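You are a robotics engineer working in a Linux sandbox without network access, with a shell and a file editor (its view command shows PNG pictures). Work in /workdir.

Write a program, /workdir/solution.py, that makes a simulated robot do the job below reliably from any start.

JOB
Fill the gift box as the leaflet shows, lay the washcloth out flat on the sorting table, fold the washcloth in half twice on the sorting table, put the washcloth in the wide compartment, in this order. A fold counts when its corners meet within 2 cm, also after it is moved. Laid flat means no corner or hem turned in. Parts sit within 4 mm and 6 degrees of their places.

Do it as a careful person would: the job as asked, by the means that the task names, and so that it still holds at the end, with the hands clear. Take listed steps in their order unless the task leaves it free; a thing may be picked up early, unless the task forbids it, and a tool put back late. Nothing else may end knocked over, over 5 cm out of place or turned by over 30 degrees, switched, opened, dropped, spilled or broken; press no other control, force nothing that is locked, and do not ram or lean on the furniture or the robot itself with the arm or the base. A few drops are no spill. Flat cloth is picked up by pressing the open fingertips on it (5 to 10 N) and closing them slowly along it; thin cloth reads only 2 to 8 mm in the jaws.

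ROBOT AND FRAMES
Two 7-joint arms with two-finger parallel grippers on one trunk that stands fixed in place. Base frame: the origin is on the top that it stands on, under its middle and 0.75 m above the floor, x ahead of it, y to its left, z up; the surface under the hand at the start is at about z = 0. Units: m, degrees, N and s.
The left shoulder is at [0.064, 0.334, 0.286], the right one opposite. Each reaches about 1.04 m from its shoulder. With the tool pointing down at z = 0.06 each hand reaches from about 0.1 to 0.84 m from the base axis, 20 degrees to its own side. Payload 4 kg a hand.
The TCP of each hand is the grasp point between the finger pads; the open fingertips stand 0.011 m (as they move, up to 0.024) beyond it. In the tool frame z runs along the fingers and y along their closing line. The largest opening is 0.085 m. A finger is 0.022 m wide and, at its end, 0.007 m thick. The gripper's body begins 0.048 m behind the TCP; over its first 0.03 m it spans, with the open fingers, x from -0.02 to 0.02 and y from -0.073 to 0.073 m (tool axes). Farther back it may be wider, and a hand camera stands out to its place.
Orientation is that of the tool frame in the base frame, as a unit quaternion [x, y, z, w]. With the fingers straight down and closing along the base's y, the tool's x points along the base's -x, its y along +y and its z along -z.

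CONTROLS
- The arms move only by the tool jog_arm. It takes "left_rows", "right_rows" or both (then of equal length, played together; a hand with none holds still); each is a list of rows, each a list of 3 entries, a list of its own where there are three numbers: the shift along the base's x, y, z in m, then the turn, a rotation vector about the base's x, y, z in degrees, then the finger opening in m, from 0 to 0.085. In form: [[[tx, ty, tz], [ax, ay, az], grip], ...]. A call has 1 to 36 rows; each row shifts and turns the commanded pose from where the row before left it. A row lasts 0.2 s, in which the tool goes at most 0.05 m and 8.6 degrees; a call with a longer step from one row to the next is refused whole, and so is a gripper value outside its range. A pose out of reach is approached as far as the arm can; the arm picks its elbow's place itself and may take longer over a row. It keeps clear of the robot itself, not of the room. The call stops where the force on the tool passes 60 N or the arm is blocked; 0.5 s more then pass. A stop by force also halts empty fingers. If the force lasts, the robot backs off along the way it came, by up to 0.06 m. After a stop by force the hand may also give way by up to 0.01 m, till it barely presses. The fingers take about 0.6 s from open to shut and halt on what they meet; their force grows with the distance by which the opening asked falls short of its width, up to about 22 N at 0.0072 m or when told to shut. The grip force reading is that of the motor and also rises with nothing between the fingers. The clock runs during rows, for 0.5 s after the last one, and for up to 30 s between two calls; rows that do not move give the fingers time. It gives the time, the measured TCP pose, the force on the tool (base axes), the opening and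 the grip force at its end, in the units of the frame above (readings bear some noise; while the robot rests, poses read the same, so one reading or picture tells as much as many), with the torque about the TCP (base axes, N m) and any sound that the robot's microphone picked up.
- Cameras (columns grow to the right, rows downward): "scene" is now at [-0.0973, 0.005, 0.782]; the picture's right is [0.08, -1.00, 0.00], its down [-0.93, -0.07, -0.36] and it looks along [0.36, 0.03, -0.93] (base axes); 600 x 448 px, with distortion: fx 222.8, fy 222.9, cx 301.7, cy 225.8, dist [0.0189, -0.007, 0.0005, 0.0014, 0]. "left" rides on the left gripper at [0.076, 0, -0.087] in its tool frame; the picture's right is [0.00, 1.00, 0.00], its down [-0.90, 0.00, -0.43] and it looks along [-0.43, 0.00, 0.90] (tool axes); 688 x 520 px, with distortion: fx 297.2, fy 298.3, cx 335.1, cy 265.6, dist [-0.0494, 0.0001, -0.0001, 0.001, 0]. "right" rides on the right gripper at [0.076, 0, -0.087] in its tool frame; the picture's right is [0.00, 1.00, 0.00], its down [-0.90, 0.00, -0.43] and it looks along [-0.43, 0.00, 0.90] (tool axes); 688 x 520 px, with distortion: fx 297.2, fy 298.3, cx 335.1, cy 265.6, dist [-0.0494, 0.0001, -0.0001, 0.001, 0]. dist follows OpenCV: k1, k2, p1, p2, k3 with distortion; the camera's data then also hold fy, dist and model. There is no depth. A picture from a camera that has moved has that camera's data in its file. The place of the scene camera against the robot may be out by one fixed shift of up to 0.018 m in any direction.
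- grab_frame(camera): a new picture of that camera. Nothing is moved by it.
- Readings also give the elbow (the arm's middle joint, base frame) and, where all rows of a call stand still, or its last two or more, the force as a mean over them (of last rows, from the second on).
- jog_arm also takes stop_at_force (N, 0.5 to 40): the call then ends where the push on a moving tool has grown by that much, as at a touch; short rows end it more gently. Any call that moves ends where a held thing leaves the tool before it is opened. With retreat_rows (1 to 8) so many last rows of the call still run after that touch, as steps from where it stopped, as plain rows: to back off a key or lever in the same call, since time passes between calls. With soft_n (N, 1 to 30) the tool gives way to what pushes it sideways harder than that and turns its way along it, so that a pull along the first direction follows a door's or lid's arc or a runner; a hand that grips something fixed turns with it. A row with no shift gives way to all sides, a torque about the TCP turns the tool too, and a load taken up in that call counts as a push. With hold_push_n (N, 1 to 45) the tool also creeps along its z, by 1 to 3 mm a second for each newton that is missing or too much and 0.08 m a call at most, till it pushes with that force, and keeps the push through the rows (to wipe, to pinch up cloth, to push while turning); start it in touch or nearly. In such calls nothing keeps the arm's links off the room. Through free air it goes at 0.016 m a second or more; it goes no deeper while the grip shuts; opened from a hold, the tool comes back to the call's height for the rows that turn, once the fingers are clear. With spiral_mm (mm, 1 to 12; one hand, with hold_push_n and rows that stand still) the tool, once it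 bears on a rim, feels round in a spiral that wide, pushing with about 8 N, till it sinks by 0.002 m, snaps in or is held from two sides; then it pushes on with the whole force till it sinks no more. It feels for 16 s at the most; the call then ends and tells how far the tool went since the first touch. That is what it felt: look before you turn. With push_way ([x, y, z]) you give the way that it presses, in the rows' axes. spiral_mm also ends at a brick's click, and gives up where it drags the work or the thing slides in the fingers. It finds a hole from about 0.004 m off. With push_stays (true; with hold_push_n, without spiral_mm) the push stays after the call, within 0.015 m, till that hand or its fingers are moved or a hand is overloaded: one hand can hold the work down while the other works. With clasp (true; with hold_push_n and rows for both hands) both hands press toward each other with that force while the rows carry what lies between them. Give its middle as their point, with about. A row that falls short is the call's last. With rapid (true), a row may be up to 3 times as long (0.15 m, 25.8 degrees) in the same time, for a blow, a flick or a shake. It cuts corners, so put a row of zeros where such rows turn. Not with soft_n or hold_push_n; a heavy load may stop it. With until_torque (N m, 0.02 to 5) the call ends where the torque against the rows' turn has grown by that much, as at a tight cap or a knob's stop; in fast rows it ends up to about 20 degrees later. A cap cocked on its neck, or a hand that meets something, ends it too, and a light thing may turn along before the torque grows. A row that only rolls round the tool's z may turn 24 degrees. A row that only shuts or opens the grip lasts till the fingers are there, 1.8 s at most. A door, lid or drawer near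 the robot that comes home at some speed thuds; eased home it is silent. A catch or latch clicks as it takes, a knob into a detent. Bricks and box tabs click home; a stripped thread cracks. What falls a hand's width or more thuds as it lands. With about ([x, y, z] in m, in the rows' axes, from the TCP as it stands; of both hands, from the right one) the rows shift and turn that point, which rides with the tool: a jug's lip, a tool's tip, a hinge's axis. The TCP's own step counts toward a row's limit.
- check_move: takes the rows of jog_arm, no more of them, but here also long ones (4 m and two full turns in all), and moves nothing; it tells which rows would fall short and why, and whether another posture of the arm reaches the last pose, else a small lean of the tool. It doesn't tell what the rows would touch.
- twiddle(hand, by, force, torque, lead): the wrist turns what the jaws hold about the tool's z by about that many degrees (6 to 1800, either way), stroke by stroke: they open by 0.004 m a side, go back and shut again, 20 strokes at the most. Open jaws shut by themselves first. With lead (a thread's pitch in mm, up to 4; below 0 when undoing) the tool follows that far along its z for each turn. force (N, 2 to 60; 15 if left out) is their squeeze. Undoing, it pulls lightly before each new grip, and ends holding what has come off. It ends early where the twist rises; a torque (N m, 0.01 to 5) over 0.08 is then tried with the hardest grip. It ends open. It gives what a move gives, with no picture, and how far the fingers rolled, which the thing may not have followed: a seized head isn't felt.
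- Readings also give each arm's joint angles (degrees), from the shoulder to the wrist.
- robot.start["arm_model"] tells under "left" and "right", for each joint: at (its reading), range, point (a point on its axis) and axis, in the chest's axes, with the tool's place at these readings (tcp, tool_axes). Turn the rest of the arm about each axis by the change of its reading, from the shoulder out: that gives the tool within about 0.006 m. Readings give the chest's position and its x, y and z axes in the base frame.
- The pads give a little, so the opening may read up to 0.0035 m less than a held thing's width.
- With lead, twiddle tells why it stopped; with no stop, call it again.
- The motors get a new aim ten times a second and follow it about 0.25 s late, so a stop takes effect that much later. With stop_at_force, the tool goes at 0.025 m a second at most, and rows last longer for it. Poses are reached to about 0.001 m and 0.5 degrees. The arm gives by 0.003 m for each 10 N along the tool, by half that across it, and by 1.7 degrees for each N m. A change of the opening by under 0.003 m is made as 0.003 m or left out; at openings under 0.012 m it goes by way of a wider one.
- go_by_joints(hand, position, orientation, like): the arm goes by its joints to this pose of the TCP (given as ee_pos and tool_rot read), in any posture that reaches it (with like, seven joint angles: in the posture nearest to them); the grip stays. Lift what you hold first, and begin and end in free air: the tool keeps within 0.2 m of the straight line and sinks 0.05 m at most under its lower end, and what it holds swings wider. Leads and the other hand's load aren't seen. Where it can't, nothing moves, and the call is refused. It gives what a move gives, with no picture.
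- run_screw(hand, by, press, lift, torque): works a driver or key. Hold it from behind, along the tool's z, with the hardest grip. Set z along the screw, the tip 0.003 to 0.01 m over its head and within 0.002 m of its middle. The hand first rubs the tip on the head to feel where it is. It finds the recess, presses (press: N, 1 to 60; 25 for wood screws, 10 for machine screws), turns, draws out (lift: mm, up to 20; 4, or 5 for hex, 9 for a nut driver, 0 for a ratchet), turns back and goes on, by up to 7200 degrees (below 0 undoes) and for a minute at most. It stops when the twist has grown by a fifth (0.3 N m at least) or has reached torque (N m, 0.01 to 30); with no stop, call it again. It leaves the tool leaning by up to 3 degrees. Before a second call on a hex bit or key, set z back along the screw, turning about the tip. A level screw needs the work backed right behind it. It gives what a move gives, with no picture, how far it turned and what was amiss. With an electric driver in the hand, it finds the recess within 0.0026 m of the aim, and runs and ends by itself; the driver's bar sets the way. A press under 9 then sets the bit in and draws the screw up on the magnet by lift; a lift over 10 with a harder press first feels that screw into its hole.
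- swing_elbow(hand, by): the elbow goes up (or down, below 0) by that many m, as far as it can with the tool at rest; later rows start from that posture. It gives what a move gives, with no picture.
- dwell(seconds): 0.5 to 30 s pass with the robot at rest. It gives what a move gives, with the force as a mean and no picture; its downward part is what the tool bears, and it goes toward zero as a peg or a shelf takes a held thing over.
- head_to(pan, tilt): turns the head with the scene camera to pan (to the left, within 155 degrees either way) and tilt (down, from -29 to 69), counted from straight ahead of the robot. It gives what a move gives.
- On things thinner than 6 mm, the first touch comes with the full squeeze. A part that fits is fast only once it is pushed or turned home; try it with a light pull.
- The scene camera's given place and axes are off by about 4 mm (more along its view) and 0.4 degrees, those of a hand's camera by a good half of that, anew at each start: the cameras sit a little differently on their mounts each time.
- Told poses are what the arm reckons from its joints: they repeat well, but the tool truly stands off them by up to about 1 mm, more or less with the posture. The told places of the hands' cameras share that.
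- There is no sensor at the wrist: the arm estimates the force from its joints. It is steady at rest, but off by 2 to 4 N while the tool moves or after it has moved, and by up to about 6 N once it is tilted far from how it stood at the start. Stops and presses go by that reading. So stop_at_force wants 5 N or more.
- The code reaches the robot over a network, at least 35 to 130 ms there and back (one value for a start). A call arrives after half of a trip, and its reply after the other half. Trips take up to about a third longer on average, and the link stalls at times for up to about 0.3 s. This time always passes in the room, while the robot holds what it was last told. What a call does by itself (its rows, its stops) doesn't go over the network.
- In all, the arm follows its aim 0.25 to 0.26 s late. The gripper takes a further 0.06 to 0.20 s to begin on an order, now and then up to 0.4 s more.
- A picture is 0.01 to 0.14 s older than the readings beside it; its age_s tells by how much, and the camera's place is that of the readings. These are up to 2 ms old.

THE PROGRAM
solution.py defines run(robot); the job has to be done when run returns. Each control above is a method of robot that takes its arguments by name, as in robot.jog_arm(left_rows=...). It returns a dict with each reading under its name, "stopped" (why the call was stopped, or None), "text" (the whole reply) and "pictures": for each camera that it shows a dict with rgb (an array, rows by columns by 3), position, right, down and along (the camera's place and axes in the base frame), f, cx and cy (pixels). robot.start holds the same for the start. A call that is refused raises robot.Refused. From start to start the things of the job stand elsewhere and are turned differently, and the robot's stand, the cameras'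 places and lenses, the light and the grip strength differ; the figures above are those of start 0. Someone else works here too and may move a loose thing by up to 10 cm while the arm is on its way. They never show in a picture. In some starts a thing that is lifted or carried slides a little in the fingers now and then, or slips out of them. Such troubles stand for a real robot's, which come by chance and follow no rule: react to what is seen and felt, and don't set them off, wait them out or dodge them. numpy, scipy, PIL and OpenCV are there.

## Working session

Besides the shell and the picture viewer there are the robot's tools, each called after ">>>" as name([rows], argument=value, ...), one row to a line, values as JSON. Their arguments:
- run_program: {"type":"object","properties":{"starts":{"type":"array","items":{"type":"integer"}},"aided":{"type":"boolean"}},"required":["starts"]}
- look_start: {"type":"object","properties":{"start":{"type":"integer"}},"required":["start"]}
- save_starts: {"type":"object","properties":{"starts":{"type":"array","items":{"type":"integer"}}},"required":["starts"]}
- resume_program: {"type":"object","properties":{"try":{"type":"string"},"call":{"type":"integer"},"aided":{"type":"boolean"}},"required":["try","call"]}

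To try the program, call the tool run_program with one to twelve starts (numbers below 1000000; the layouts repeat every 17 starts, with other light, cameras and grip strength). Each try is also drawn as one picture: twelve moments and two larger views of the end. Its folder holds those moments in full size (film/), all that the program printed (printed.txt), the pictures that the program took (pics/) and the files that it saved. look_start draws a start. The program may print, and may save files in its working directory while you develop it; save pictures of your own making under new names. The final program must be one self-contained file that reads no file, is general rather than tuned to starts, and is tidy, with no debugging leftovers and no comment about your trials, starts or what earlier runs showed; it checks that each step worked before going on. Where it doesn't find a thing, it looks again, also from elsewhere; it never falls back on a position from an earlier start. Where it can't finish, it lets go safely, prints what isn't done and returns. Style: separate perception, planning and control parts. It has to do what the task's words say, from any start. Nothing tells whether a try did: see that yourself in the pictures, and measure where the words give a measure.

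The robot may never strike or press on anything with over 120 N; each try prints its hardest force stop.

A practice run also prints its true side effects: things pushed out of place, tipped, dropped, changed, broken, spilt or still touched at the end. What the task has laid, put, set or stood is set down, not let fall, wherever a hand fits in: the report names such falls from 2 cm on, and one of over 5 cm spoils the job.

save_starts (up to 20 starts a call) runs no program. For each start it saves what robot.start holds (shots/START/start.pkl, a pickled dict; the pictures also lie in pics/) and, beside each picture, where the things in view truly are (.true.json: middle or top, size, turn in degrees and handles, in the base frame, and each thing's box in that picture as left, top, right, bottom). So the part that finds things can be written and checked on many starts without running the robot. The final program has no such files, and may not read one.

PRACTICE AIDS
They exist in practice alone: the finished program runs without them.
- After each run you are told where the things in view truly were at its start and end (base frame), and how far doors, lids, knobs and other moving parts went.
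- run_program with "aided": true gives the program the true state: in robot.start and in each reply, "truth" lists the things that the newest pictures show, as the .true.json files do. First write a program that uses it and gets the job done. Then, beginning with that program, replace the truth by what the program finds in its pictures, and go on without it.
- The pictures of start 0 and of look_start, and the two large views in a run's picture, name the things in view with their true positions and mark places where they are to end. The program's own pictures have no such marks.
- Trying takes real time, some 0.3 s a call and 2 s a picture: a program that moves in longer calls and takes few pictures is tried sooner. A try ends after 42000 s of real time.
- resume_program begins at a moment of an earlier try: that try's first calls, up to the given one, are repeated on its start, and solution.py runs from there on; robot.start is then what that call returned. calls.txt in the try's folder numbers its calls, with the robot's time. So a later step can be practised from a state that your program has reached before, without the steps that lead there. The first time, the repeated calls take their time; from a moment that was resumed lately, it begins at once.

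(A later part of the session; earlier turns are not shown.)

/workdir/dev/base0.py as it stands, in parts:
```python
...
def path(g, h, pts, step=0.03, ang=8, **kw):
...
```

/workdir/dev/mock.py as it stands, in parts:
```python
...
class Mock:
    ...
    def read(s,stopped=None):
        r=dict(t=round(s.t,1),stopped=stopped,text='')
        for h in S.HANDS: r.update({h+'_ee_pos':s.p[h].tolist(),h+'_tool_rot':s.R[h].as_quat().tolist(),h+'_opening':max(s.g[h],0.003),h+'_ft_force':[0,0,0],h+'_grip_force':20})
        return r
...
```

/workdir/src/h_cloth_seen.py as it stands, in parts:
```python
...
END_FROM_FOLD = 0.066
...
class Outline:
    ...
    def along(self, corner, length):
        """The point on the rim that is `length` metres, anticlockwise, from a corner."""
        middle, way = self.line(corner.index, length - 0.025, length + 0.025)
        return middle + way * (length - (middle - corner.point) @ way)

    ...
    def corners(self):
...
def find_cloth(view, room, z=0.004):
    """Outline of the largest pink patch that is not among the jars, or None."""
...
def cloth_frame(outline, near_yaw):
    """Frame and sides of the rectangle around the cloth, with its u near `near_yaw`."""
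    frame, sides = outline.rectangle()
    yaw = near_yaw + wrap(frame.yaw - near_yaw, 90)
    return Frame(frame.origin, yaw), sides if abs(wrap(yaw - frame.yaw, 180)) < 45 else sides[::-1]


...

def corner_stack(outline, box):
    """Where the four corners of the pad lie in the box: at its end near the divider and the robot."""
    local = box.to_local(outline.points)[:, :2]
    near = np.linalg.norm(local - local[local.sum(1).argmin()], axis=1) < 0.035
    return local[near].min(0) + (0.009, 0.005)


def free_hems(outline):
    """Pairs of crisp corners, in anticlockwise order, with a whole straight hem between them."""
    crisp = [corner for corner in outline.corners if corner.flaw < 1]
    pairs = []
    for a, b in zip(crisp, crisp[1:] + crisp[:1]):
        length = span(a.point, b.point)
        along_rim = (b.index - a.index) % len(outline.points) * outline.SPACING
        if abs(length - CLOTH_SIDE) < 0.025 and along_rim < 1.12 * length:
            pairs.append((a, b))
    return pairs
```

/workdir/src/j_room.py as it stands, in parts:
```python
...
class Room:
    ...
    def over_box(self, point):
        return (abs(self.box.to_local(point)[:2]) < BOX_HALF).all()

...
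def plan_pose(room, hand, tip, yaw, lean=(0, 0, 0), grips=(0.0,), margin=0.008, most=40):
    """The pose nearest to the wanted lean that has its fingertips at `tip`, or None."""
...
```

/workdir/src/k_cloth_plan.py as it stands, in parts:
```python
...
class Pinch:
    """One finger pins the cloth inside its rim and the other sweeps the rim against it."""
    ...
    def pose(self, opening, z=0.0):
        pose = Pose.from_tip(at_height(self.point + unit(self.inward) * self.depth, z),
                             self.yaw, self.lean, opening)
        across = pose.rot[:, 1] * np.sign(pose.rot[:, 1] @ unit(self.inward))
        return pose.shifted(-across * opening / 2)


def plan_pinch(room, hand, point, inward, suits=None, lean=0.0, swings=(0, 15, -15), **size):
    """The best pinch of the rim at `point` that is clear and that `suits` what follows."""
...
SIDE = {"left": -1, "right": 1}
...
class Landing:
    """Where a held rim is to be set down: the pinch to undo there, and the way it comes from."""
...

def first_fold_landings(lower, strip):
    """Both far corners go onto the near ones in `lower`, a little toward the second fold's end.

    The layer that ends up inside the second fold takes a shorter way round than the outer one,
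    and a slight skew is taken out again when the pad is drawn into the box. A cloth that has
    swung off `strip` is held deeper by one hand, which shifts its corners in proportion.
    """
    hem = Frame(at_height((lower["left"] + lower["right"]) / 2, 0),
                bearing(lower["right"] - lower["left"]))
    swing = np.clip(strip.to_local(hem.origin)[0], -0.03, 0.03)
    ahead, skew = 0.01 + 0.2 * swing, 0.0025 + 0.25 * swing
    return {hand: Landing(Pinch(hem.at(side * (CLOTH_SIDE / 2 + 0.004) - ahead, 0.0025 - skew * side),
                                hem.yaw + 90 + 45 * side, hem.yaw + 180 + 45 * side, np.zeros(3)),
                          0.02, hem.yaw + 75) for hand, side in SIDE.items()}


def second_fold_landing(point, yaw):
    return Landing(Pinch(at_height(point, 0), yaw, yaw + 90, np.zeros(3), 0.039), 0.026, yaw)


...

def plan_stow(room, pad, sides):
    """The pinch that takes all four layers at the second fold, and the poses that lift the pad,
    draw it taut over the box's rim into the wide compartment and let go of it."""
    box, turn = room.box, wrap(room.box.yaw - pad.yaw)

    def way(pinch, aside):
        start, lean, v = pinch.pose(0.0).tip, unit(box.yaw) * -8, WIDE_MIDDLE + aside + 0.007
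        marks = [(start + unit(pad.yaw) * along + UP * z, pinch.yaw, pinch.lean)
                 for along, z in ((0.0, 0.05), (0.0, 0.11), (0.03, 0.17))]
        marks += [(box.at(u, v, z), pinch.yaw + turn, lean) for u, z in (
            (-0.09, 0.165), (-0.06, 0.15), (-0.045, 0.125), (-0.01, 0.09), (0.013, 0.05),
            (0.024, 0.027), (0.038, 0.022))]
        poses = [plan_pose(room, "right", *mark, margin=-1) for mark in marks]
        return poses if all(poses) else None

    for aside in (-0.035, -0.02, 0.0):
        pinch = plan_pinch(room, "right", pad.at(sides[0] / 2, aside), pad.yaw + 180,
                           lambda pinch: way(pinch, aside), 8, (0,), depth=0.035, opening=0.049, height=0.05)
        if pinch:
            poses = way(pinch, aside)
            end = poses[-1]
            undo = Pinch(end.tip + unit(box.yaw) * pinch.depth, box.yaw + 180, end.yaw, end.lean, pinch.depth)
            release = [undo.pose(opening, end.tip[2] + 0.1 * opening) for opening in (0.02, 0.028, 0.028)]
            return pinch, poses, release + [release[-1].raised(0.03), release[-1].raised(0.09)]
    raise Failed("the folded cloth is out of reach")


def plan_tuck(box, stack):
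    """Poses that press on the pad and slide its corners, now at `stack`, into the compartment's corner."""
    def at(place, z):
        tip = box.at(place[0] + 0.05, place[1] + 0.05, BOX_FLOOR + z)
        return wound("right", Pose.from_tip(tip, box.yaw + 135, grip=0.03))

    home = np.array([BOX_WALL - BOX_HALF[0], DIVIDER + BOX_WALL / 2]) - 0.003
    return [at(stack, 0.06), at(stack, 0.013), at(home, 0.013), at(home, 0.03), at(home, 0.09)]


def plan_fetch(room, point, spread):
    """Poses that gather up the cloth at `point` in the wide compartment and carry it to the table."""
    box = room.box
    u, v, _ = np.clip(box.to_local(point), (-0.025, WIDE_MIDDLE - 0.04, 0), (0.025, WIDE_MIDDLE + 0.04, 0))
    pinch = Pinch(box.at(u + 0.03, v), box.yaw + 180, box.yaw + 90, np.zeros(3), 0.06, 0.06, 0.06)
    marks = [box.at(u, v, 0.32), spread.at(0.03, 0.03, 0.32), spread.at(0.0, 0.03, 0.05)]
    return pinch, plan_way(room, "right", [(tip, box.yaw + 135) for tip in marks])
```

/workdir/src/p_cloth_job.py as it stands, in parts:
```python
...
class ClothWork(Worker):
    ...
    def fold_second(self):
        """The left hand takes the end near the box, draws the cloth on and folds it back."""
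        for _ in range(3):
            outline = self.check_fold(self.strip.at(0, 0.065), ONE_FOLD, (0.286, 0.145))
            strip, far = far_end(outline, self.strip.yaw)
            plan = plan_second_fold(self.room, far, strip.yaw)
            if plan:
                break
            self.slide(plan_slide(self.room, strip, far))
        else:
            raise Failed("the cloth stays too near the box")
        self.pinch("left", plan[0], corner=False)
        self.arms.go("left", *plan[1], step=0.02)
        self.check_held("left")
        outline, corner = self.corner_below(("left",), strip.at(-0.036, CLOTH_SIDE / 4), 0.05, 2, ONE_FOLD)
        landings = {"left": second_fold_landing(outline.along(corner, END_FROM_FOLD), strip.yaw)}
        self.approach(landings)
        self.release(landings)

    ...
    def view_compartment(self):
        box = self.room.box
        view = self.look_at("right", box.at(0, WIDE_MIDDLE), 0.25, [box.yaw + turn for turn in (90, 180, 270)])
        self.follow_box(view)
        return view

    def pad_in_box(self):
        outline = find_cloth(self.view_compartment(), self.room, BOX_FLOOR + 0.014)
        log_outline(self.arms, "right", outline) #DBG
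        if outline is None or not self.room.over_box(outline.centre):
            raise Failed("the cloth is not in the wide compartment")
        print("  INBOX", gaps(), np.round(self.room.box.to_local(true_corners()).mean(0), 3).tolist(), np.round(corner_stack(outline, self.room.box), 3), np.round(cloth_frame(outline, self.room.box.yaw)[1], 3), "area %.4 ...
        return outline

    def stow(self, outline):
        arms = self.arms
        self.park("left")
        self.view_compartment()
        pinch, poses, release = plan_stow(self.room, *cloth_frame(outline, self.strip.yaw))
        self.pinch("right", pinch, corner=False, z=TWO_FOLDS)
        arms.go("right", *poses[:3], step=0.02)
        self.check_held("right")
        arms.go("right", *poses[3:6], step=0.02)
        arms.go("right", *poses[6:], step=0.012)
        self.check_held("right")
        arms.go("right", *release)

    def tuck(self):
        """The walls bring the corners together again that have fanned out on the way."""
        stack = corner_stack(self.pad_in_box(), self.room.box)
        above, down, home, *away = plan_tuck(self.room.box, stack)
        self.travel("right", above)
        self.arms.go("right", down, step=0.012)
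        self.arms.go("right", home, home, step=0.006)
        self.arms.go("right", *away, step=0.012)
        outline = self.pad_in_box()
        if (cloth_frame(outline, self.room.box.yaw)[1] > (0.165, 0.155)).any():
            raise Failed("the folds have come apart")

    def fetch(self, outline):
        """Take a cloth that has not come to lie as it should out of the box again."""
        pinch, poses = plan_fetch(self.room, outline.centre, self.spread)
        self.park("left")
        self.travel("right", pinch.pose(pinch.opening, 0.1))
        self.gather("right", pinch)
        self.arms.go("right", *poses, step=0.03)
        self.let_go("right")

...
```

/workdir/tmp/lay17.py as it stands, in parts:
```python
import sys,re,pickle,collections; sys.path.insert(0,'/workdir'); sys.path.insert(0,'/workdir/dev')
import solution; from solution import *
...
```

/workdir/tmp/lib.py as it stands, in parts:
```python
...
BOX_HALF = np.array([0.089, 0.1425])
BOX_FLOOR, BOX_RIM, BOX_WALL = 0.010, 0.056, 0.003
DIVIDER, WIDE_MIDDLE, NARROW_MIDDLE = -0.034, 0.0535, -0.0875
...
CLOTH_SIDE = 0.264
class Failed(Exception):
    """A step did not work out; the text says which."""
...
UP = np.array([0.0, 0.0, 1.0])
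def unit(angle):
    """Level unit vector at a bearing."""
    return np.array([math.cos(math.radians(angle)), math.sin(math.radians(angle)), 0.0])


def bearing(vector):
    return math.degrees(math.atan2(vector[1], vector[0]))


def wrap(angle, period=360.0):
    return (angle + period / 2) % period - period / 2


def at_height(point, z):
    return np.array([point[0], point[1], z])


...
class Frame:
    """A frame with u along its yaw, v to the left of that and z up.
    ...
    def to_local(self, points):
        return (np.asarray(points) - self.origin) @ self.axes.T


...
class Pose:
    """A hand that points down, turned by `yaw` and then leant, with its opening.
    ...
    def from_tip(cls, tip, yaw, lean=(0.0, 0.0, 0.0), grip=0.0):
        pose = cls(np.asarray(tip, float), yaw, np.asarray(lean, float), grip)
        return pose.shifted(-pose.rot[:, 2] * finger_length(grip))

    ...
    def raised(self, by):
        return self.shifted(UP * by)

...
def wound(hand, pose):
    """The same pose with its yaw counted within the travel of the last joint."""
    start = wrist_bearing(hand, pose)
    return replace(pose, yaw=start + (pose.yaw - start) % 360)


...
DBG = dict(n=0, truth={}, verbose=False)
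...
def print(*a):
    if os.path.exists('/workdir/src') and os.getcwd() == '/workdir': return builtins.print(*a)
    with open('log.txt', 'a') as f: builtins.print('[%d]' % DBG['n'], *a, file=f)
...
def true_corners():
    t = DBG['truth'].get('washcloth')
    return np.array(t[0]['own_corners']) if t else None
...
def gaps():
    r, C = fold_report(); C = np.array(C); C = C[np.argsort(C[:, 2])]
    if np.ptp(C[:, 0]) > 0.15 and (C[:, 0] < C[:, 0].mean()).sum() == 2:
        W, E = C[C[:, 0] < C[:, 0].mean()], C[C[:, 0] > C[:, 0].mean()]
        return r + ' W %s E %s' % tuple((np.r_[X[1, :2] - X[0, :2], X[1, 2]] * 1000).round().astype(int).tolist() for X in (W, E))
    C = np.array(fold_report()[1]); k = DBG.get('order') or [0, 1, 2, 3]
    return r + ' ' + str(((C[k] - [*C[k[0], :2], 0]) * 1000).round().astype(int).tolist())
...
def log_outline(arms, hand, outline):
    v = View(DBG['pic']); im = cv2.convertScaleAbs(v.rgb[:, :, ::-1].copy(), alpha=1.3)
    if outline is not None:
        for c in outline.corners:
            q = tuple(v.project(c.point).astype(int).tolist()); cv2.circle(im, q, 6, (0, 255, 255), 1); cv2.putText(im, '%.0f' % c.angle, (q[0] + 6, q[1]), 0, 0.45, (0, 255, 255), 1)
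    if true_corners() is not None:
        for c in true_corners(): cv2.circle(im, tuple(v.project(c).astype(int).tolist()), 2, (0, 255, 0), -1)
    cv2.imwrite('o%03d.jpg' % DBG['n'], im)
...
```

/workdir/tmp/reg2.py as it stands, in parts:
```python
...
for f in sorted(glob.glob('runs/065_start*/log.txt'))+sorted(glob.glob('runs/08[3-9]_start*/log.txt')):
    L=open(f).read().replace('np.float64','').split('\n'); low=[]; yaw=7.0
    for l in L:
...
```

View /workdir/tmp/m.jpg

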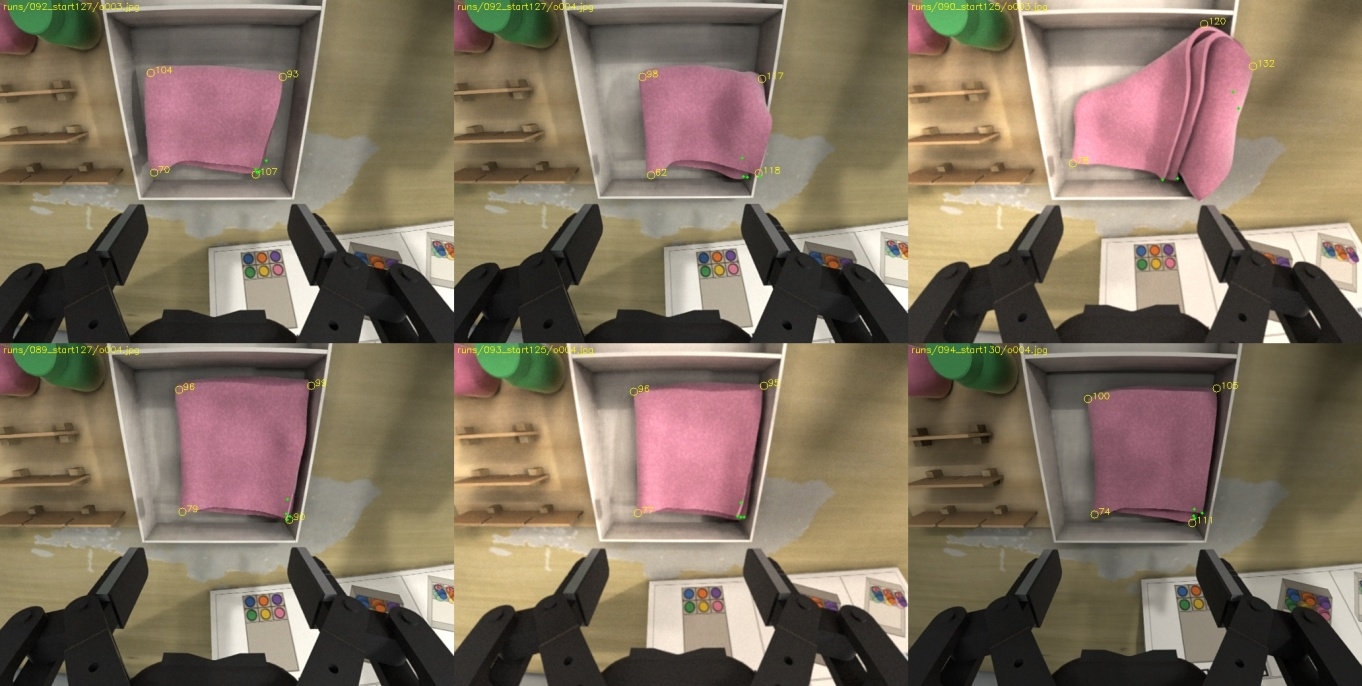

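View /workdir/runs/090_start125/film.png

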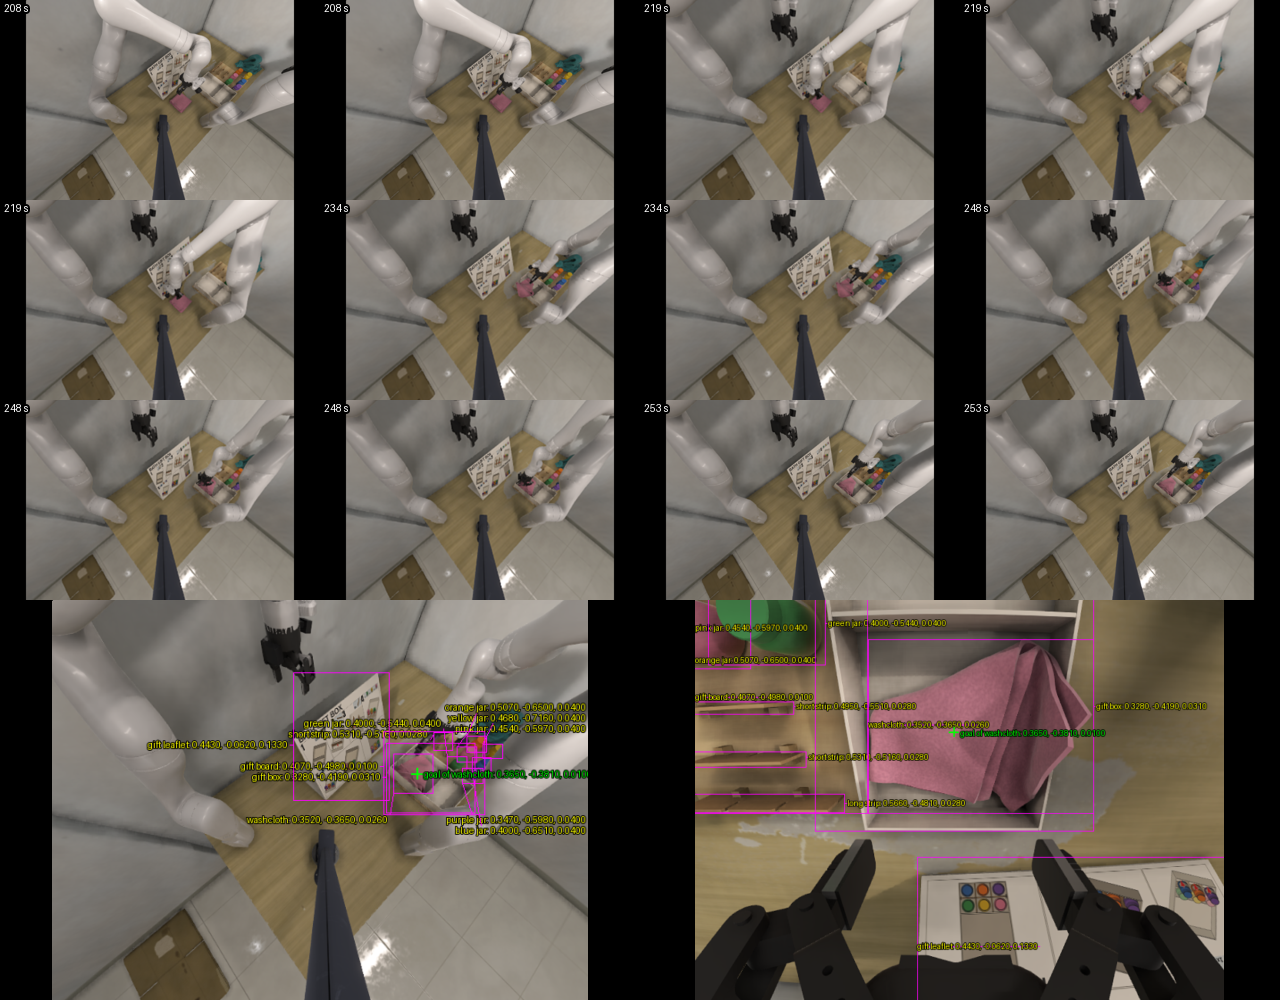

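```bash
cd /workdir; cat dev/sub.py; cat > tmp/ed.py <<'EOF'
import sys; sys.path.insert(0, '/workdir/dev')
from sub import *
s = open('/workdir/src/k_cloth_plan.py').read()
a, b = s.index('def first_fold_landings'), s.index('def second_fold_landing')
s = s[:a] + '''def first_fold_landings(lower, strip):
    """Both far corners go onto the near ones in `lower`, a little toward the second fold's end.

    The layer that ends up inside the second fold takes a shorter way round than the outer one.
    A cloth that has swung off `strip` is held deeper by one hand, which shifts its corners.
    """
    hem = Frame(at_height((lower["left"] + lower["right"]) / 2, 0),
                bearing(lower["right"] - lower["left"]))
    swing = np.clip(strip.to_local(hem.origin)[0], -0.03, 0.03)
    ahead, skew = 0.008 + 0.2 * swing, 0.25 * swing - 0.001
    return {hand: Landing(Pinch(hem.at(side * (CLOTH_SIDE / 2 + 0.004) - ahead, -skew * side),
                                hem.yaw + 90 + 45 * side, hem.yaw + 180 + 45 * side, np.zeros(3)),
                          0.02, hem.yaw + 75) for hand, side in SIDE.items()}


''' + s[b:]
a, b = s.index('def plan_stow'), s.index('def plan_fetch')
s = s[:a] + '''def plan_stow(room, pad, sides):
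    """The pinch that takes all four layers at the first fold, toward which the u of `pad` points,
    and the poses that lift the pad, draw it taut over the box's rim and let go of it."""
    box, turn = room.box, wrap(room.box.yaw - pad.yaw)

    def way(pinch, aside):
        start, lean, v = pinch.pose(0.0).tip, unit(box.yaw) * -12, WIDE_MIDDLE + aside - 0.005
        marks = [(start + UP * z, pinch.yaw, pinch.lean) for z in (0.05, 0.11, 0.17)]
        marks += [(box.at(u, v, z), pinch.yaw + turn, lean) for u, z in (
            (-0.09, 0.165), (-0.06, 0.15), (-0.045, 0.125), (-0.01, 0.09), (0.013, 0.05),
            (0.024, 0.027), (0.034, 0.022))]
        poses = [plan_pose(room, "right", *mark, margin=-1) for mark in marks]
        return poses if all(poses) else None

    for aside in (0.025, 0.035, 0.01):
        pinch = plan_pinch(room, "right", pad.at(sides[0] / 2, aside), pad.yaw + 180,
                           lambda pinch: way(pinch, aside), 12, (0,), depth=0.039, opening=0.053, height=0.05)
        if pinch:
            poses = way(pinch, aside)
            end = poses[-1]
            undo = Pinch(end.tip + unit(box.yaw) * pinch.depth, box.yaw + 180, end.yaw, end.lean, pinch.depth)
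            release = [undo.pose(opening, end.tip[2] + 0.1 * opening) for opening in (0.02, 0.028, 0.028)]
            return pinch, poses, release + [release[-1].raised(0.03), release[-1].raised(0.09)]
    raise Failed("the folded cloth is out of reach")


def plan_tuck(box, stack):
    """Poses that press on the pad and slide its corners, now at `stack`, up to the wall behind them."""
    def at(u, z):
        tip = box.at(u + 0.055, stack[1] - 0.05, BOX_FLOOR + z)
        return wound("right", Pose.from_tip(tip, box.yaw + 180, grip=0.03))

    home = min(stack[0], BOX_WALL - BOX_HALF[0] - 0.003)
    return [at(stack[0], 0.06), at(stack[0], 0.013), at(home, 0.013), at(home, 0.03), at(home, 0.09)]


''' + s[b:]
open('/workdir/src/k_cloth_plan.py', 'w').write(s)

s = open('/workdir/src/h_cloth_seen.py').read()
a, b = s.index('def corner_stack'), s.index('def free_hems')
s = s[:a] + '''def corner_stack(outline, box):
    """Where the four corners of the pad lie in the box: away from the divider, toward the robot."""
    local = box.to_local(outline.points)[:, :2] * (1, -1)
    near = np.linalg.norm(local - local[local.sum(1).argmin()], axis=1) < 0.035
    return (local[near].min(0) + (0.009, 0.005)) * (1, -1)


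''' + s[b:]
open('/workdir/src/h_cloth_seen.py', 'w').write(s)

s = open('/workdir/src/p_cloth_job.py').read()
s = s.replace('plan_stow(self.room, *cloth_frame(outline, self.strip.yaw))', 'plan_stow(self.room, *cloth_frame(outline, self.strip.yaw + 90))')
s = s.replace('''        landings = {"left": second_fold_landing(outline.along(corner, END_FROM_FOLD), strip.yaw)}
''', '''        landings = {"left": second_fold_landing(outline.along(corner, END_FROM_FOLD + 0.005), strip.yaw)}
''')
a, b = s.index('    def pad_in_box'), s.index('    def stow')
s = s[:a] + '''    def pad_in_box(self):
        """The pad's outline in the wide compartment; one that is not square has come apart."""
        box = self.room.box
        outline = find_cloth(self.view_compartment(), self.room, BOX_FLOOR + 0.014)
        log_outline(self.arms, "right", outline) #DBG
        if outline is None or not self.room.over_box(outline.centre):
            raise Failed("the cloth is not in the wide compartment")
        sides = cloth_frame(outline, box.yaw)[1]
        print("  INBOX", gaps(), np.round(self.room.box.to_local(true_corners()).mean(0), 3).tolist(), np.round(corner_stack(outline, self.room.box), 3), np.round(sides, 3), "area %.4f" % outline.area) #DBG
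        if sides.min() < 0.122 or sides.max() > 0.163:
            raise Failed("the folds have come apart")
        return outline

''' + s[b:]
a, b = s.index('        outline = self.pad_in_box()\n        if (cloth_frame'), s.index('    def fetch')
s = s[:a] + '        self.pad_in_box()\n\n' + s[b:]
s = s.replace('"""The walls bring the corners together again that have fanned out on the way."""', '"""The wall brings the corners together again that have drawn apart on the way."""')
open('/workdir/src/p_cloth_job.py', 'w').write(s)
EOF
python3 tmp/ed.py; cat src/d_view.py src/e_shapes.py src/j_room.py
```

```text
def sub(f,a,b):
    f='/workdir/src/'+f; s=open(f).read(); assert s.count(a)==1,(f,s.count(a),a); open(f,'w').write(s.replace(a,b))
def cut(f,a,b,new=''):
    f='/workdir/src/'+f; s=open(f).read(); i=s.index(a); j=s.index(b,i) if b else len(s); open(f,'w').write(s[:i]+new+s[j:])
# ======================================================================================
# Perception: cameras and colours
# ======================================================================================

class View:
    """A picture with its camera and, for a hand's camera, the opening of the fingers before it."""

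    def __init__(self, picture, cast=np.ones(3), opening=WIDE_OPEN):
        self.rgb, self.cast, self.opening = np.asarray(picture["rgb"]), cast, opening
        self.position = np.array(picture["position"], float)
        axes = np.array([picture[key] for key in ("right", "down", "along")], float)
        self.axes = Rotation.from_matrix(axes).as_matrix()
        self.matrix = np.array([[picture["f"], 0, picture["cx"]],
                                [0, picture.get("fy", picture["f"]), picture["cy"]], [0, 0, 1]])
        self.dist = np.array(picture.get("dist", np.zeros(5)), float)

    def remounted(self, error):
        """This view with its camera shifted (m) and turned (rad) in its own axes."""
        view = copy.copy(self)
        view.position = self.position + error[:3] @ self.axes
        view.axes = Rotation.from_rotvec(error[3:]).as_matrix().T @ self.axes
        return view

    def project(self, points):
        local = (np.asarray(points) - self.position) @ self.axes.T
        depth = np.maximum(local[..., 2], 1e-4)
        x, y = local[..., 0] / depth, local[..., 1] / depth
        k1, k2, p1, p2 = self.dist[:4]
        r2 = np.minimum(x * x + y * y, 4.0)
        k = 1 + k1 * r2 + k2 * r2 * r2
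        x, y = (x * k + 2 * p1 * x * y + p2 * (r2 + 2 * x * x),
                y * k + p1 * (r2 + 2 * y * y) + 2 * p2 * x * y)
        pixels = np.stack([x, y], -1) * np.diag(self.matrix)[:2] + self.matrix[:2, 2]
        return np.clip(pixels, -1e4, 1e4)

    def rays(self, pixels):
        flat = cv2.undistortPoints(np.array(pixels, float).reshape(-1, 1, 2), self.matrix, self.dist)
        return np.column_stack([flat.reshape(-1, 2), np.ones(len(flat))]) @ self.axes

    def on_level(self, pixels, z):
        """Where the pixels' rays meet the level at height z."""
        rays = self.rays(pixels)
        return self.position + rays * (z - self.position[2]) / rays[:, 2:]

    @cached_property
    def log_rgb(self):
        return np.log(cv2.GaussianBlur(self.rgb.astype(np.float32), (0, 0), 0.7) + 4)

    @cached_property
    def magenta(self):
        """Red and blue against green: little changed by shadow or by warm or cold light."""
        return self.log_rgb @ np.float32([1, -2, 1])

    @cached_property
    def past_fingers(self):
        """The part of the picture that the fingers leave free."""
        rows, columns = np.indices(self.rgb.shape[:2])
        if self.opening is None:
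            return rows >= 0
        x = (columns - self.matrix[0, 2]) / self.matrix[0, 0]
        y = (rows - self.matrix[1, 2]) / self.matrix[1, 1]
        if self.opening < 0.014:
            return y < np.maximum(0.11, 0.5 * abs(x))
        return (y < 0.11) | ((abs(x) < 0.3) & (y < 0.58))

    @cached_property
    def white(self):
        """The darkest channel, as a share of what is bright in the picture."""
        darkest = cv2.GaussianBlur(self.rgb.astype(np.float32), (0, 0), 0.6).min(2)
        return darkest / np.percentile(darkest, 95)

    @cached_property
    def hsv(self):
        """Hue (degrees), saturation and value, freed of the camera's colour cast."""
        neutral = cv2.GaussianBlur(self.rgb.astype(np.float32), (0, 0), 0.7) / (255 * self.cast)
        return cv2.cvtColor(neutral.astype(np.float32), cv2.COLOR_RGB2HSV)

    @cached_property
    def brown(self):
        """Red against green, which tells card from wood; dulled where a jar's colour shows."""
        red = cv2.GaussianBlur(self.log_rgb @ np.float32([1, -1, 0]), (0, 0), 0.7)
        red -= math.log(self.cast[0] / self.cast[1])
        gaudy = (self.hsv[..., 1] > 0.68) | (abs(wrap(self.hsv[..., 0] - 40)) > 35) | (red > 0.45)
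        return np.where(gaudy, 0.12, np.maximum(red, 0.08))

    @staticmethod
    def at_pixels(image, pixels):
        """Values of `image` at pixels; 0 outside."""
        flat = np.reshape(pixels, (-1, pixels.shape[-2], 2)).astype(np.float32)
        values = cv2.remap(np.asarray(image, np.float32), flat, None, cv2.INTER_LINEAR)
        return values.reshape(pixels.shape[:-1] + image.shape[2:])

    def sample(self, image, points):
        """Values of `image`, which is as large as the picture, at points in the room."""
        return self.at_pixels(image, self.project(points))


class Grid:
    """A raster on a level of the room, for pictures seen from straight above."""

    def __init__(self, frame, u_range, v_range, cell):
        self.frame, self.cell = frame, cell
        self.u, self.v = np.arange(*u_range, cell), np.arange(*v_range, cell)

    def points(self, z):
        u, v = np.meshgrid(self.u, self.v)
        return self.frame.to_base(np.stack([u, v, np.full_like(u, z)], -1))

    def to_base(self, cells, z=0.0):
        """Points in the room for (column, row) pairs."""
        local = np.asarray(cells, float) * self.cell + [self.u[0], self.v[0]]
        return self.frame.to_base(np.concatenate([local, np.full_like(local[..., :1], z)], -1))

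    def to_cells(self, points):
        return (self.frame.to_local(points)[..., :2] - [self.u[0], self.v[0]]) / self.cell


# ======================================================================================
# Perception: things of known shape
# ======================================================================================

def search(view, image, marks, centre, reach, yaws, cell=0.003):
    """Frame near `centre` at which `image` best agrees with `marks`, rows of u, v, z, weight."""
    rim = math.ceil(np.linalg.norm(marks[:, :2], axis=1).max() / cell) + 1
    count = 2 * round(reach / cell) + 1
    bounds = np.array([-(count // 2 + rim), count // 2 + rim + 0.5]) * cell
    grid = Grid(Frame(at_height(centre, 0), 0), bounds, bounds, cell)
    levels = {z: view.sample(image, grid.points(z)) for z in set(marks[:, 2])}
    best = (-np.inf, None)
    for yaw in yaws:
        offsets = (marks[:, :2] @ Frame(None, yaw).axes[:2, :2] / cell).round().astype(int) + rim
        score = sum(weight * levels[z][row:row + count, column:column + count]
                    for (column, row), (z, weight) in zip(offsets, marks[:, 2:].astype(float)))
        if score.max() > best[0]:
            row, column = np.unravel_index(score.argmax(), score.shape)
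            best = score.max(), Frame(grid.to_base([column + rim, row + rim]), float(yaw))
    return best[1]


class Edges:
    """Straight borders of a thing in its own frame, cut into short pieces."""

    def __init__(self, borders, piece=0.016):
        """`borders` holds start, end and the side on which the picture's values are higher."""
        points, inward = [], []
        for start, end, side in borders:
            count = max(1, round(math.dist(start, end) / piece))
            points += list(np.linspace(start, end, count * 9).reshape(count, 9, 3))
            inward += [side] * count
        self.points, self.inward = np.array(points), np.array(inward, float)

    def marks(self, gap):
        """Marks for `search`: on the thing and beside it, `gap` from each piece."""
        return np.concatenate([
            np.column_stack([(self.points[:, 4] + sign * gap * self.inward).round(3),
                             np.full(len(self.points), sign)]) for sign in (1, -1)])

    def sight(self, view, image, frame, reach, contrast):
        """Which pieces show within `reach` metres of their places, their pixels and normals."""
        points = frame.to_base(self.points)
        pixels = view.project(points)
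        along = pixels[:, -1] - pixels[:, 0]
        normal = along[:, ::-1] * [1, -1] / (np.linalg.norm(along, axis=1)[:, None] + 1e-9)
        inward = view.project(points[:, 4] + 0.001 * self.inward @ frame.axes) - pixels[:, 4]
        normal *= np.sign((normal * inward).sum(1))[:, None]
        most = max(2.0, reach * view.matrix[0, 0] / math.dist(points.mean((0, 1)), view.position))
        steps = np.arange(-most - 1.5, most + 1.6, 0.25)
        across = pixels[:, :, None] + steps[:, None] * normal[:, None, None]
        profiles = view.at_pixels(image, across).mean(1)
        rise = profiles[:, 8:] - profiles[:, :-8]
        peak = rise[:, 2:-2].argmax(1) + 2
        left, top, right = (rise[np.arange(len(rise)), peak + k] for k in (-2, 0, 2))
        shift = steps[peak + 4] + 0.25 * (right - left) / np.maximum(2 * top - left - right, 1e-9)
        in_view = view.at_pixels(view.past_fingers, across).min((1, 2)) > 0.99
        seen = in_view & (top > contrast) & (top >= np.maximum(left, right))
        return seen, in_view, pixels[:, 4] + shift[:, None] * normal, normal


@dataclass
class Fit:
    """A fitted frame, the error of the camera's mount, and how well the borders agree."""
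    frame: Frame
    mount: np.ndarray
    agreement: float
    pieces: int


MOUNT_SPREAD = np.array([0.002, 0.002, 0.005, 0.004, 0.004, 0.004])
LEVEL_PLAY, NO_PLAY = (0.02, 0.02, 0, 5, 0, 0), (0,) * 6


def fit_edges(sights, frame, reaches, contrast, play=LEVEL_PLAY, mount_free=False):
    """Move `frame` till the borders meet those in the pictures; `sights` are (view, image, edges).

    `play` tells how far the frame may be off, in the order of Frame.moved.
    """
    spread = np.r_[play, MOUNT_SPREAD * mount_free]
    free = np.flatnonzero(spread)
    state = np.zeros(len(free))

    def unpack(state):
        values = np.zeros(len(spread))
        values[free] = state * spread[free]
        return frame.moved(values[:3], *values[3:6]), values[6:]

    def misses(state, found):
        placed, mount = unpack(state)
        return np.concatenate([
            ((view.remounted(mount).project(placed.to_base(edges.points[seen, 4]))
              - pixels[seen]) * normal[seen]).sum(1)
            for (view, _, edges), (seen, _, pixels, normal) in zip(sights, found)])

    for reach in reaches:
        placed, mount = unpack(state)
        found = [edges.sight(view.remounted(mount), image, placed, reach, contrast)
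                 for view, image, edges in sights]
        slack = 0.5 + 100 * reach
        state = least_squares(lambda state: np.r_[misses(state, found) / slack, 0.5 * state], state,
                              loss="cauchy").x
    agreeing = int((abs(misses(state, found)) < 1.2).sum())
    DBG["misses"] = misses(state, found); DBG["found"] = found #DBG
    return Fit(*unpack(state), agreeing / max(1, sum(row[1].sum() for row in found)), agreeing)


def box_walls():
    """Middle lines of the walls' tops, short of the corners, with their normals."""
    u, v = BOX_HALF - BOX_WALL / 2
    return ([((x, 0.006 - v, BOX_RIM), (x, v - 0.006, BOX_RIM), unit(0)) for x in (-u, u)]
            + [((0.006 - u, y, BOX_RIM), (u - 0.006, y, BOX_RIM), unit(90)) for y in (-v, DIVIDER, v)])


RIM = Edges([(start - side * BOX_WALL / 2, end - side * BOX_WALL / 2, side)
             for start, end, normal in box_walls() for side in (normal, -normal)])


def spot_box(view, centre):
    """The box anywhere around `centre`, by the thin white lines of its rim; None if not there."""
    lines = cv2.morphologyEx(view.log_rgb.min(2), cv2.MORPH_TOPHAT, np.ones((7, 7)))
    lines = cv2.GaussianBlur(np.minimum(lines, 0.25) * view.past_fingers, (0, 0), 1.5)
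    marks = np.array([(*point, 1) for start, end, _ in box_walls()
                      for point in np.linspace(start, end, round(math.dist(start, end) / 0.015))])
    frame = search(view, lines, marks, centre, 0.25, range(-180, 180, 2))
    return fit_box([view], frame, mount_free=True)


def fit_box(views, frame, play=LEVEL_PLAY, mount_free=False):
    fit = fit_edges([(view, view.white, RIM) for view in views], frame,
                    (0.007, 0.003, 0.0015), 0.03, play, mount_free)
    return fit if fit.agreement > 0.5 and fit.pieces > 25 else None


FACE_UP = np.array([0, LEAFLET_RIDGE, LEAFLET_HEIGHT]) / math.hypot(LEAFLET_RIDGE, LEAFLET_HEIGHT)
LEAFLET_BORDER = Edges(
    [((0.006 - LEAFLET_HALF_WIDTH, 0, 0), (LEAFLET_HALF_WIDTH - 0.006, 0, 0), unit(90))]
    + [(side * LEAFLET_HALF_WIDTH * unit(0) + 0.01 * FACE_UP,
        side * LEAFLET_HALF_WIDTH * unit(0) + 0.15 * FACE_UP, -side * unit(0)) for side in (-1, 1)])


def spot_leaflet(view, centre, reach=0.22):
    """The leaflet that faces the robot, by the foot and the sides of its white front; or None."""
    pale = cv2.GaussianBlur(view.log_rgb.min(2), (0, 0), 1.5)
    pale = np.clip(pale, *np.percentile(pale[view.past_fingers], (30, 97)))
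    pale = (pale - pale.mean()) * view.past_fingers
    frame = search(view, pale, LEAFLET_BORDER.marks(0.005), centre, reach, range(-130, -9, 2), 0.004)
    fit = fit_edges([(view, view.white, LEAFLET_BORDER)], frame, (0.01, 0.004), 0.03)
    return fit if fit.agreement > 0.5 and fit.pieces > 20 else None


# ======================================================================================
# Planning: room and reach
# ======================================================================================

PARKED = {"left": Pose(np.array([0.42, 0.12, 0.38]), 150.0, np.zeros(3), WIDE_OPEN),
          "right": Pose(np.array([0.25, -0.7, 0.28]), 135.0, np.zeros(3), WIDE_OPEN)}


@lru_cache
def hand_hull(opening):
    """Points on the outside of the gripper, its camera and the wrist, in the tool frame."""
    tip, half = finger_length(opening), opening / 2
    edge = np.array([[0.011, half + 0.007, tip], [0.011, half + 0.012, tip - 0.036],
                     [0.02, half + 0.029, tip - 0.041], [0.02, 0.063 + half / 4, -0.055],
                     [0.02, 0.063 + half / 4, -0.065], [0.03, 0.045, -0.085]])
    finger = np.concatenate([np.linspace(a, b, count, endpoint=False)
                             for a, b, count in zip(edge, edge[1:], (8, 4, 4, 2, 4))] + [edge[-1:]])
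    fingers = [finger * [x, y, 1] for x in (-1, -0.33, 0.33, 1) for y in (-1, 1)]
    blocks = [list(itertools.product(*sides)) for sides in (
        ((0.064, 0.098), (-0.016, 0.016), (-0.113, -0.08)),
        ((-0.056, -0.028), (-0.02, 0.02), (-0.117, -0.08)),
        ((0.078,), (-0.046, 0, 0.046), (-0.166, -0.14)))]
    wrist = [unit(angle) * POST_RADIUS + UP * z for angle in range(0, 360, 45)
             for z in np.arange(-0.31, -0.09, 0.035)]
    return np.concatenate(fingers + blocks + [wrist])


def block_distance(points, low, high):
    beyond = np.maximum(np.subtract(low, points), np.subtract(points, high))
    return np.linalg.norm(np.maximum(beyond, 0), axis=-1) + np.minimum(beyond.max(-1), 0)


def post_distance(points, foot, radius, height):
    aside = np.linalg.norm(points[..., :2] - np.asarray(foot)[:2], axis=-1) - radius
    return np.maximum(aside, points[..., 2] - height)


class Room:
    """What the hands and the cloth have to keep clear of."""

    def __init__(self):
        self.leaflet = None
        self.box = None
        self.jars = {}
        self.partitions = []

    def move_box(self, box):
        """The jars share the board with the box."""
        self.jars = {colour: lid.carried(self.box, box) for colour, lid in self.jars.items()}
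        self.box = box

    def note_packed(self, part):
        top = part.goal(self.box)
        if part.colour:
            self.jars[part.colour] = top
        else:
            ends = [top.at(side * part.length / 2, 0) for side in (-1, 1)]
            self.partitions.append(tuple(self.box.to_local(ends)))

    def over_box(self, point):
        return (abs(self.box.to_local(point)[:2]) < BOX_HALF).all()

    def among_jars(self, point):
        u, v, _ = self.box.to_local(point)
        return abs(u) < BOX_HALF[0] + 0.03 and -BOX_HALF[1] - 0.06 < v < DIVIDER

    @staticmethod
    def to_robot(points, reserve):
        mast = np.minimum(post_distance(points, (0, 0), POST_RADIUS, 0.06),
                          block_distance(points, (-0.1, -0.028, 0.05), (0.066, 0.028, 0.1)))
        pole = block_distance(points, (-0.12, -0.025, 0.1), (0.015, 0.025, 0.6))
        return np.minimum.reduce([mast, pole] + [
            post_distance(points, SHOULDER[hand], POST_RADIUS, 0.33) - reserve for hand in HANDS])

    def to_leaflet(self, points):
        u, v, z = np.moveaxis(self.leaflet.to_local(points), -1, 0)
        front = (z * LEAFLET_RIDGE - v * LEAFLET_HEIGHT) / math.hypot(LEAFLET_RIDGE, LEAFLET_HEIGHT)
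        faces = np.maximum.reduce([front, v - LEAFLET_DEPTH, z - LEAFLET_HEIGHT])
        side = abs(u) - LEAFLET_HALF_WIDTH
        return np.where((side > 0) & (faces > 0), np.hypot(side, faces), np.maximum(side, faces))

    def to_box(self, points):
        local = self.box.to_local(points)
        return np.minimum(
            block_distance(local, (*-BOX_HALF, -1), (*BOX_HALF, BOX_RIM)),
            block_distance(local, (*(-BOX_HALF - 0.012), -1), (*(BOX_HALF + 0.012), 0.02)))

    def to_walls(self, points):
        """Distance to the open box: its floor, its walls and the strips that are in it."""
        local = self.box.to_local(points)
        ends = [(start, end) for start, end, _ in box_walls()] + self.partitions
        return np.minimum.reduce([local[..., 2] - BOX_FLOOR] + [
            block_distance(local, np.minimum(start, end) - [0.002, 0.002, 1],
                           np.maximum(start, end) + [0.002, 0.002, 0]) for start, end in ends])

    def distance(self, points, reserve=0.0, inside=False):
        points = np.asarray(points)
        distances = [self.to_robot(points, reserve)]
        if self.leaflet:
            distances.append(self.to_leaflet(points))
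        if self.box:
            distances.append(self.to_walls(points) if inside else self.to_box(points))
        for lid in self.jars.values():
            local = lid.to_local(points)
            distances += [np.maximum(post_distance(local, (0, 0), radius, top), -JAR_HEIGHT - local[..., 2])
                          for radius, top in ((LID_RADIUS + 0.001, 0.0), (JAR_RADIUS, -0.016))]
        return np.minimum.reduce(distances)

    def clearance(self, *poses, inside=False):
        """Least room around the hand; the robot keeps a reserve of its own from its posts."""
        hulls = [pose.p + hand_hull(pose.grip) @ pose.rot.T for pose in poses]
        return self.distance(np.concatenate(hulls), 0.013, inside).min()


def in_reach(hand, pose):
    """Whether the arm, elbow up, can take the pose with the yaw as it is counted."""
    wrist = wrist_of(pose)
    if not 0.252 < math.dist(wrist, SHOULDER[hand]) < UPPER_ARM + FOREARM - 0.008:
        return False
    forearm = (wrist - highest_elbow(hand, pose)) / FOREARM
    bend = math.degrees(math.acos(np.clip(forearm @ pose.rot[:, 2], -1, 1)))
    return bend < 114 and 10 < pose.yaw - wrist_bearing(hand, pose) < 350


def leans(most, step=5):
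    """Level lean vectors up to `most` degrees, the smallest first."""
    return [np.zeros(3)] + [unit(way) * size for size in range(step, most + 1, step)
                            for way in range(0, 360, 30)]


def plan_pose(room, hand, tip, yaw, lean=(0, 0, 0), grips=(0.0,), margin=0.008, most=40):
    """The pose nearest to the wanted lean that has its fingertips at `tip`, or None."""
    for extra in leans(most):
        poses = [Pose.from_tip(tip, yaw, extra + lean, grip) for grip in grips]
        if in_reach(hand, poses[0]) and room.clearance(*poses) > margin:
            return poses[0]
    return None


def plan_view(room, hand, target, height, yaws):
    """An open hand whose camera is `height` above `target`, with it in the free part of the picture."""
    for extra in leans(30):
        for yaw in yaws:
            pose = Pose(np.zeros(3), yaw, extra, WIDE_OPEN)
            camera = pose.rot @ [CAMERA_OFFSET, 0, -CAMERA_HEIGHT]
            sight = pose.rot @ [-0.14, 0, 1]
            pose = wound(hand, pose.shifted(target - camera - sight * height))
            if in_reach(hand, pose) and room.clearance(pose) > 0.025:
                return pose
    raise Failed("no place to look from")


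def plan_route(room, start, goal, lowest=0.09):
    """Poses that lead from `start` to `goal` over whatever stands between."""
    def clear(a, b):
        return room.clearance(*(a.blend(b, share) for share in np.linspace(0, 1, 13)))

    need = min(0.025, room.clearance(start) - 0.003, room.clearance(goal) - 0.003)
    for height in np.arange(lowest, 0.4, 0.04):
        up = start.raised(max(0.0, height - start.p[2]))
        over = goal.raised(max(0.0, height - goal.p[2]))
        if clear(up, over) > need:
            break
    return [pose for pose, end in ((up, start), (over, goal)) if pose.p[2] > end.p[2]] + [goal]
```

```bash
cd /workdir; ls -d runs/04[3-5]*; for d in runs/04[0-5]*; do n=$(grep -c "another try" $d/log.txt); [ "$n" != 0 ] && { echo "== $d"; grep -B7 -A1 "another try" $d/log.txt | sed -E 's/np.float64//g; s/ +/ /g' | cut -c1-260 | head -34; }; done | head -150
```

```text
runs/043_start0
runs/043_start3
runs/044_start100
runs/044_start101
runs/044_start102
runs/045_start103
runs/045_start104
runs/045_start105
runs/045_start106
runs/045_start107
runs/045_start108
runs/045_start109
runs/045_start110
runs/045_start111
runs/045_start112
== runs/041_start0
== runs/044_start101
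[12] seat 0.0260 0 0.001 [1.6 0.8 2.1] True
[12] seat 0.0265 0 -0.001 [ 1.5 -0.2 1. ] True
[12] seat 0.0264 0.001 0 [ 3.2 -1.8 1.3] True
[12] seat 0.0260 -0.001 0 [ 0.8 -0.9 0.4] True
[12] seat 0.0254 0 0.002 [ 0.6 -0.8 0.1] True
[12] seat 0.0278 0 -0.002 [ 1.2 -1.5 1.3] True
[13] handed back 0.06359963195087857 [-1.9, -0.1, 2.4] y-0.8 t6/0.9@127 op 0.0031
[13] The long strip needs another try: it does not go in
[14] truth [{'name': 'long strip', 'centre': [0.571, -0.477, 0.091], 'size': [0.17, 0.003, 0.04], 'yaw': -46.0, 'tilt': 7, 'foot_top_z': [0.064, 0.119]}]
--
[17] rough [21.4, -50.4, 63.0] y3.7 t7/0.0@45 24
[18] fine None 7
[19] rough None 7
[20] rough None 0
[21] rough [-30.1, 60.1, 63.0] y-0.9 t7/0.0@45 15
[22] fine None 3
[23] rough None 0
[23] The long strip needs another try: the long strip is not in sight
== runs/044_start102
[14] short strip t 58.5
[15] rough [0.1, 0.2, 0.0] y0.1 t0/0.0@45 20
[16] fine [0.6, -0.1, 0.0] y0.0 t0/0.0@45 20
[16] grasp short strip Grasp(along=0.026, depth=0.015232678788814622, lean=-4, width=0.003) yaws 135 45 room 0.0120 0.0130
[16] gripped 0.0028 [ 0.4 -0.2 0.8]
[17] lifted [-0.3, -0.7, -0.0] y-0.4 t0/0.1@-90 op 0.0028
[17] jog right t 73.7 [0.668, -0.008, 0.142] goal [0.499, -0.125, 0.142] yaw 96/45 F [-1.8 0.1 0.2] op 0.0 stopped in row 6 (right hand): the held thing left the tool; the commanded pose is now the measured one
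[17] The short strip needs another try: stopped in row 6 (right hand): the held thing left the tool; the commanded pose is now the measured one
[18] truth [{'name': 'short strip', 'centre': [0.495, -0.551, 0.028], 'size': [0.102, 0.003, 0.04], 'yaw': -45.0, 'tilt': 0, 'foot_top_z': [0.008, 0.048]}, {'name': 'short strip', 'centre': [0.492, -0.507, 0.026], 'size': [0.102, 0.003, 0.04], 'yaw': -69.0, 't
--
[30] fine None 4
[31] rough None 2
[32] rough [0.9, 0.4, 0.0] y0.5 t0/0.0@45 20
[33] fine [-0.1, -0.1, 0.0] y0.1 t0/0.0@45 20
[33] grasp short strip Grasp(along=-0.026, depth=0.016, lean=0, width=0.003) yaws 135 45 room 0.0066 0.0130
[33] gripped 0.0028 [-0.6 -0.3 -0.9]
[33] jog right t 135.2 [0.765, -0.039, 0.137] goal [0.765, -0.04, 0.142] yaw 135/135 F [-1.7 1.6 0.4] op 0.0 stopped in row 4 (right hand): the held thing left the tool; the commanded pose is now the measured one
[33] The short strip needs another try: stopped in row 4 (right hand): the held thing left the tool; the commanded pose is now the measured one
[34] truth [{'name': 'short strip', 'centre': [0.497, -0.553, 0.028], 'size': [0.102, 0.003, 0.04], 'yaw': -45.0, 'tilt': 0, 'foot_top_z': [0.008, 0.048]}, {'name': 'short strip', 'centre': [0.245, -0.461, 0.03], 'size': [0.102, 0.003, 0.04], 'yaw': -135.0, 't
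--
[72] orange jar t 280.3
[73] lid None 14
[75] lid None 14
[77] lid None 12
[79] lid None 11
[81] lid None 12
[83] lid None 12
[83] The orange jar needs another try: the orange jar is not in sightgrep: runs/041_start0/log.txt: No such file or directory
grep: runs/041_start0/log.txt: No such file or directory
```

```bash
cd /workdir; for d in runs/045*; do n=$(cat $d/log.txt | grep -c "another try"); echo "== $d $n"; grep -B2 -A1 "another try" $d/log.txt | sed -E 's/np.float64//g; s/ +/ /g; s/the commanded pose is now the measured one//' | cut -c1-420 | head -14;  done; grep -h "gripped\|end " runs/045_start105/log.txt | head -20; grep -h " t " runs/045_start105/log.txt | head -12
```

```text
== runs/045_start103 0
== runs/045_start104 0
== runs/045_start105 0
== runs/045_start106 0
== runs/045_start107 0
== runs/045_start108 0
== runs/045_start109 0
== runs/045_start110 0
== runs/045_start111 0
== runs/045_start112 0
[12]   gripped 0.0028 [ 1.1  1.1 -2. ]
[14]    end off [0.4 0.2 0.6] -0.28
[18]   gripped 0.0028 [ 2.1 -1.6 -2.1]
[20]    end off [-0.1  0.6  1.3] 0.29
[24]   gripped 0.0028 [1.1 1.3 0.4]
[26]    end off [-0.3 -0.5  0.6] 0.07
[31]   gripped 0.038 [-0.8  0.1  0.5]
[33]    end off [-1.  -0.   0.7] 0.03
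[38]   gripped 0.038 [ 1.   1.3 -0.8]
[40]    end off [0.1 0.5 1. ] 0.28
[45]   gripped 0.0376 [ 0.9 -0.5  0.9]
[47]    end off [ 0.7 -0.1 -0. ] -0.18
[52]   gripped 0.0372 [ 0.9 -0.7 -1.3]
[54]    end off [-0.2 -0.4  0.5] -0.23
[59]   gripped 0.0372 [ 1.9 -1.5 -1.6]
[61]    end off [-0.2  0.1  0.6] -0.08
[66]   gripped 0.0376 [ 0.5  0.9 -1.2]
[68]    end off [-0.1 -0.4 -0. ] 0.25
[70] end 306.7
[8] long strip t 36.2
[16] short strip t 73.3
[22] short strip t 104.3
[28] pink jar t 132.6
[35] yellow jar t 163.3
[42] green jar t 195.9
[49] purple jar t 225.8
[56] orange jar t 249.7
[63] blue jar t 277.0
```

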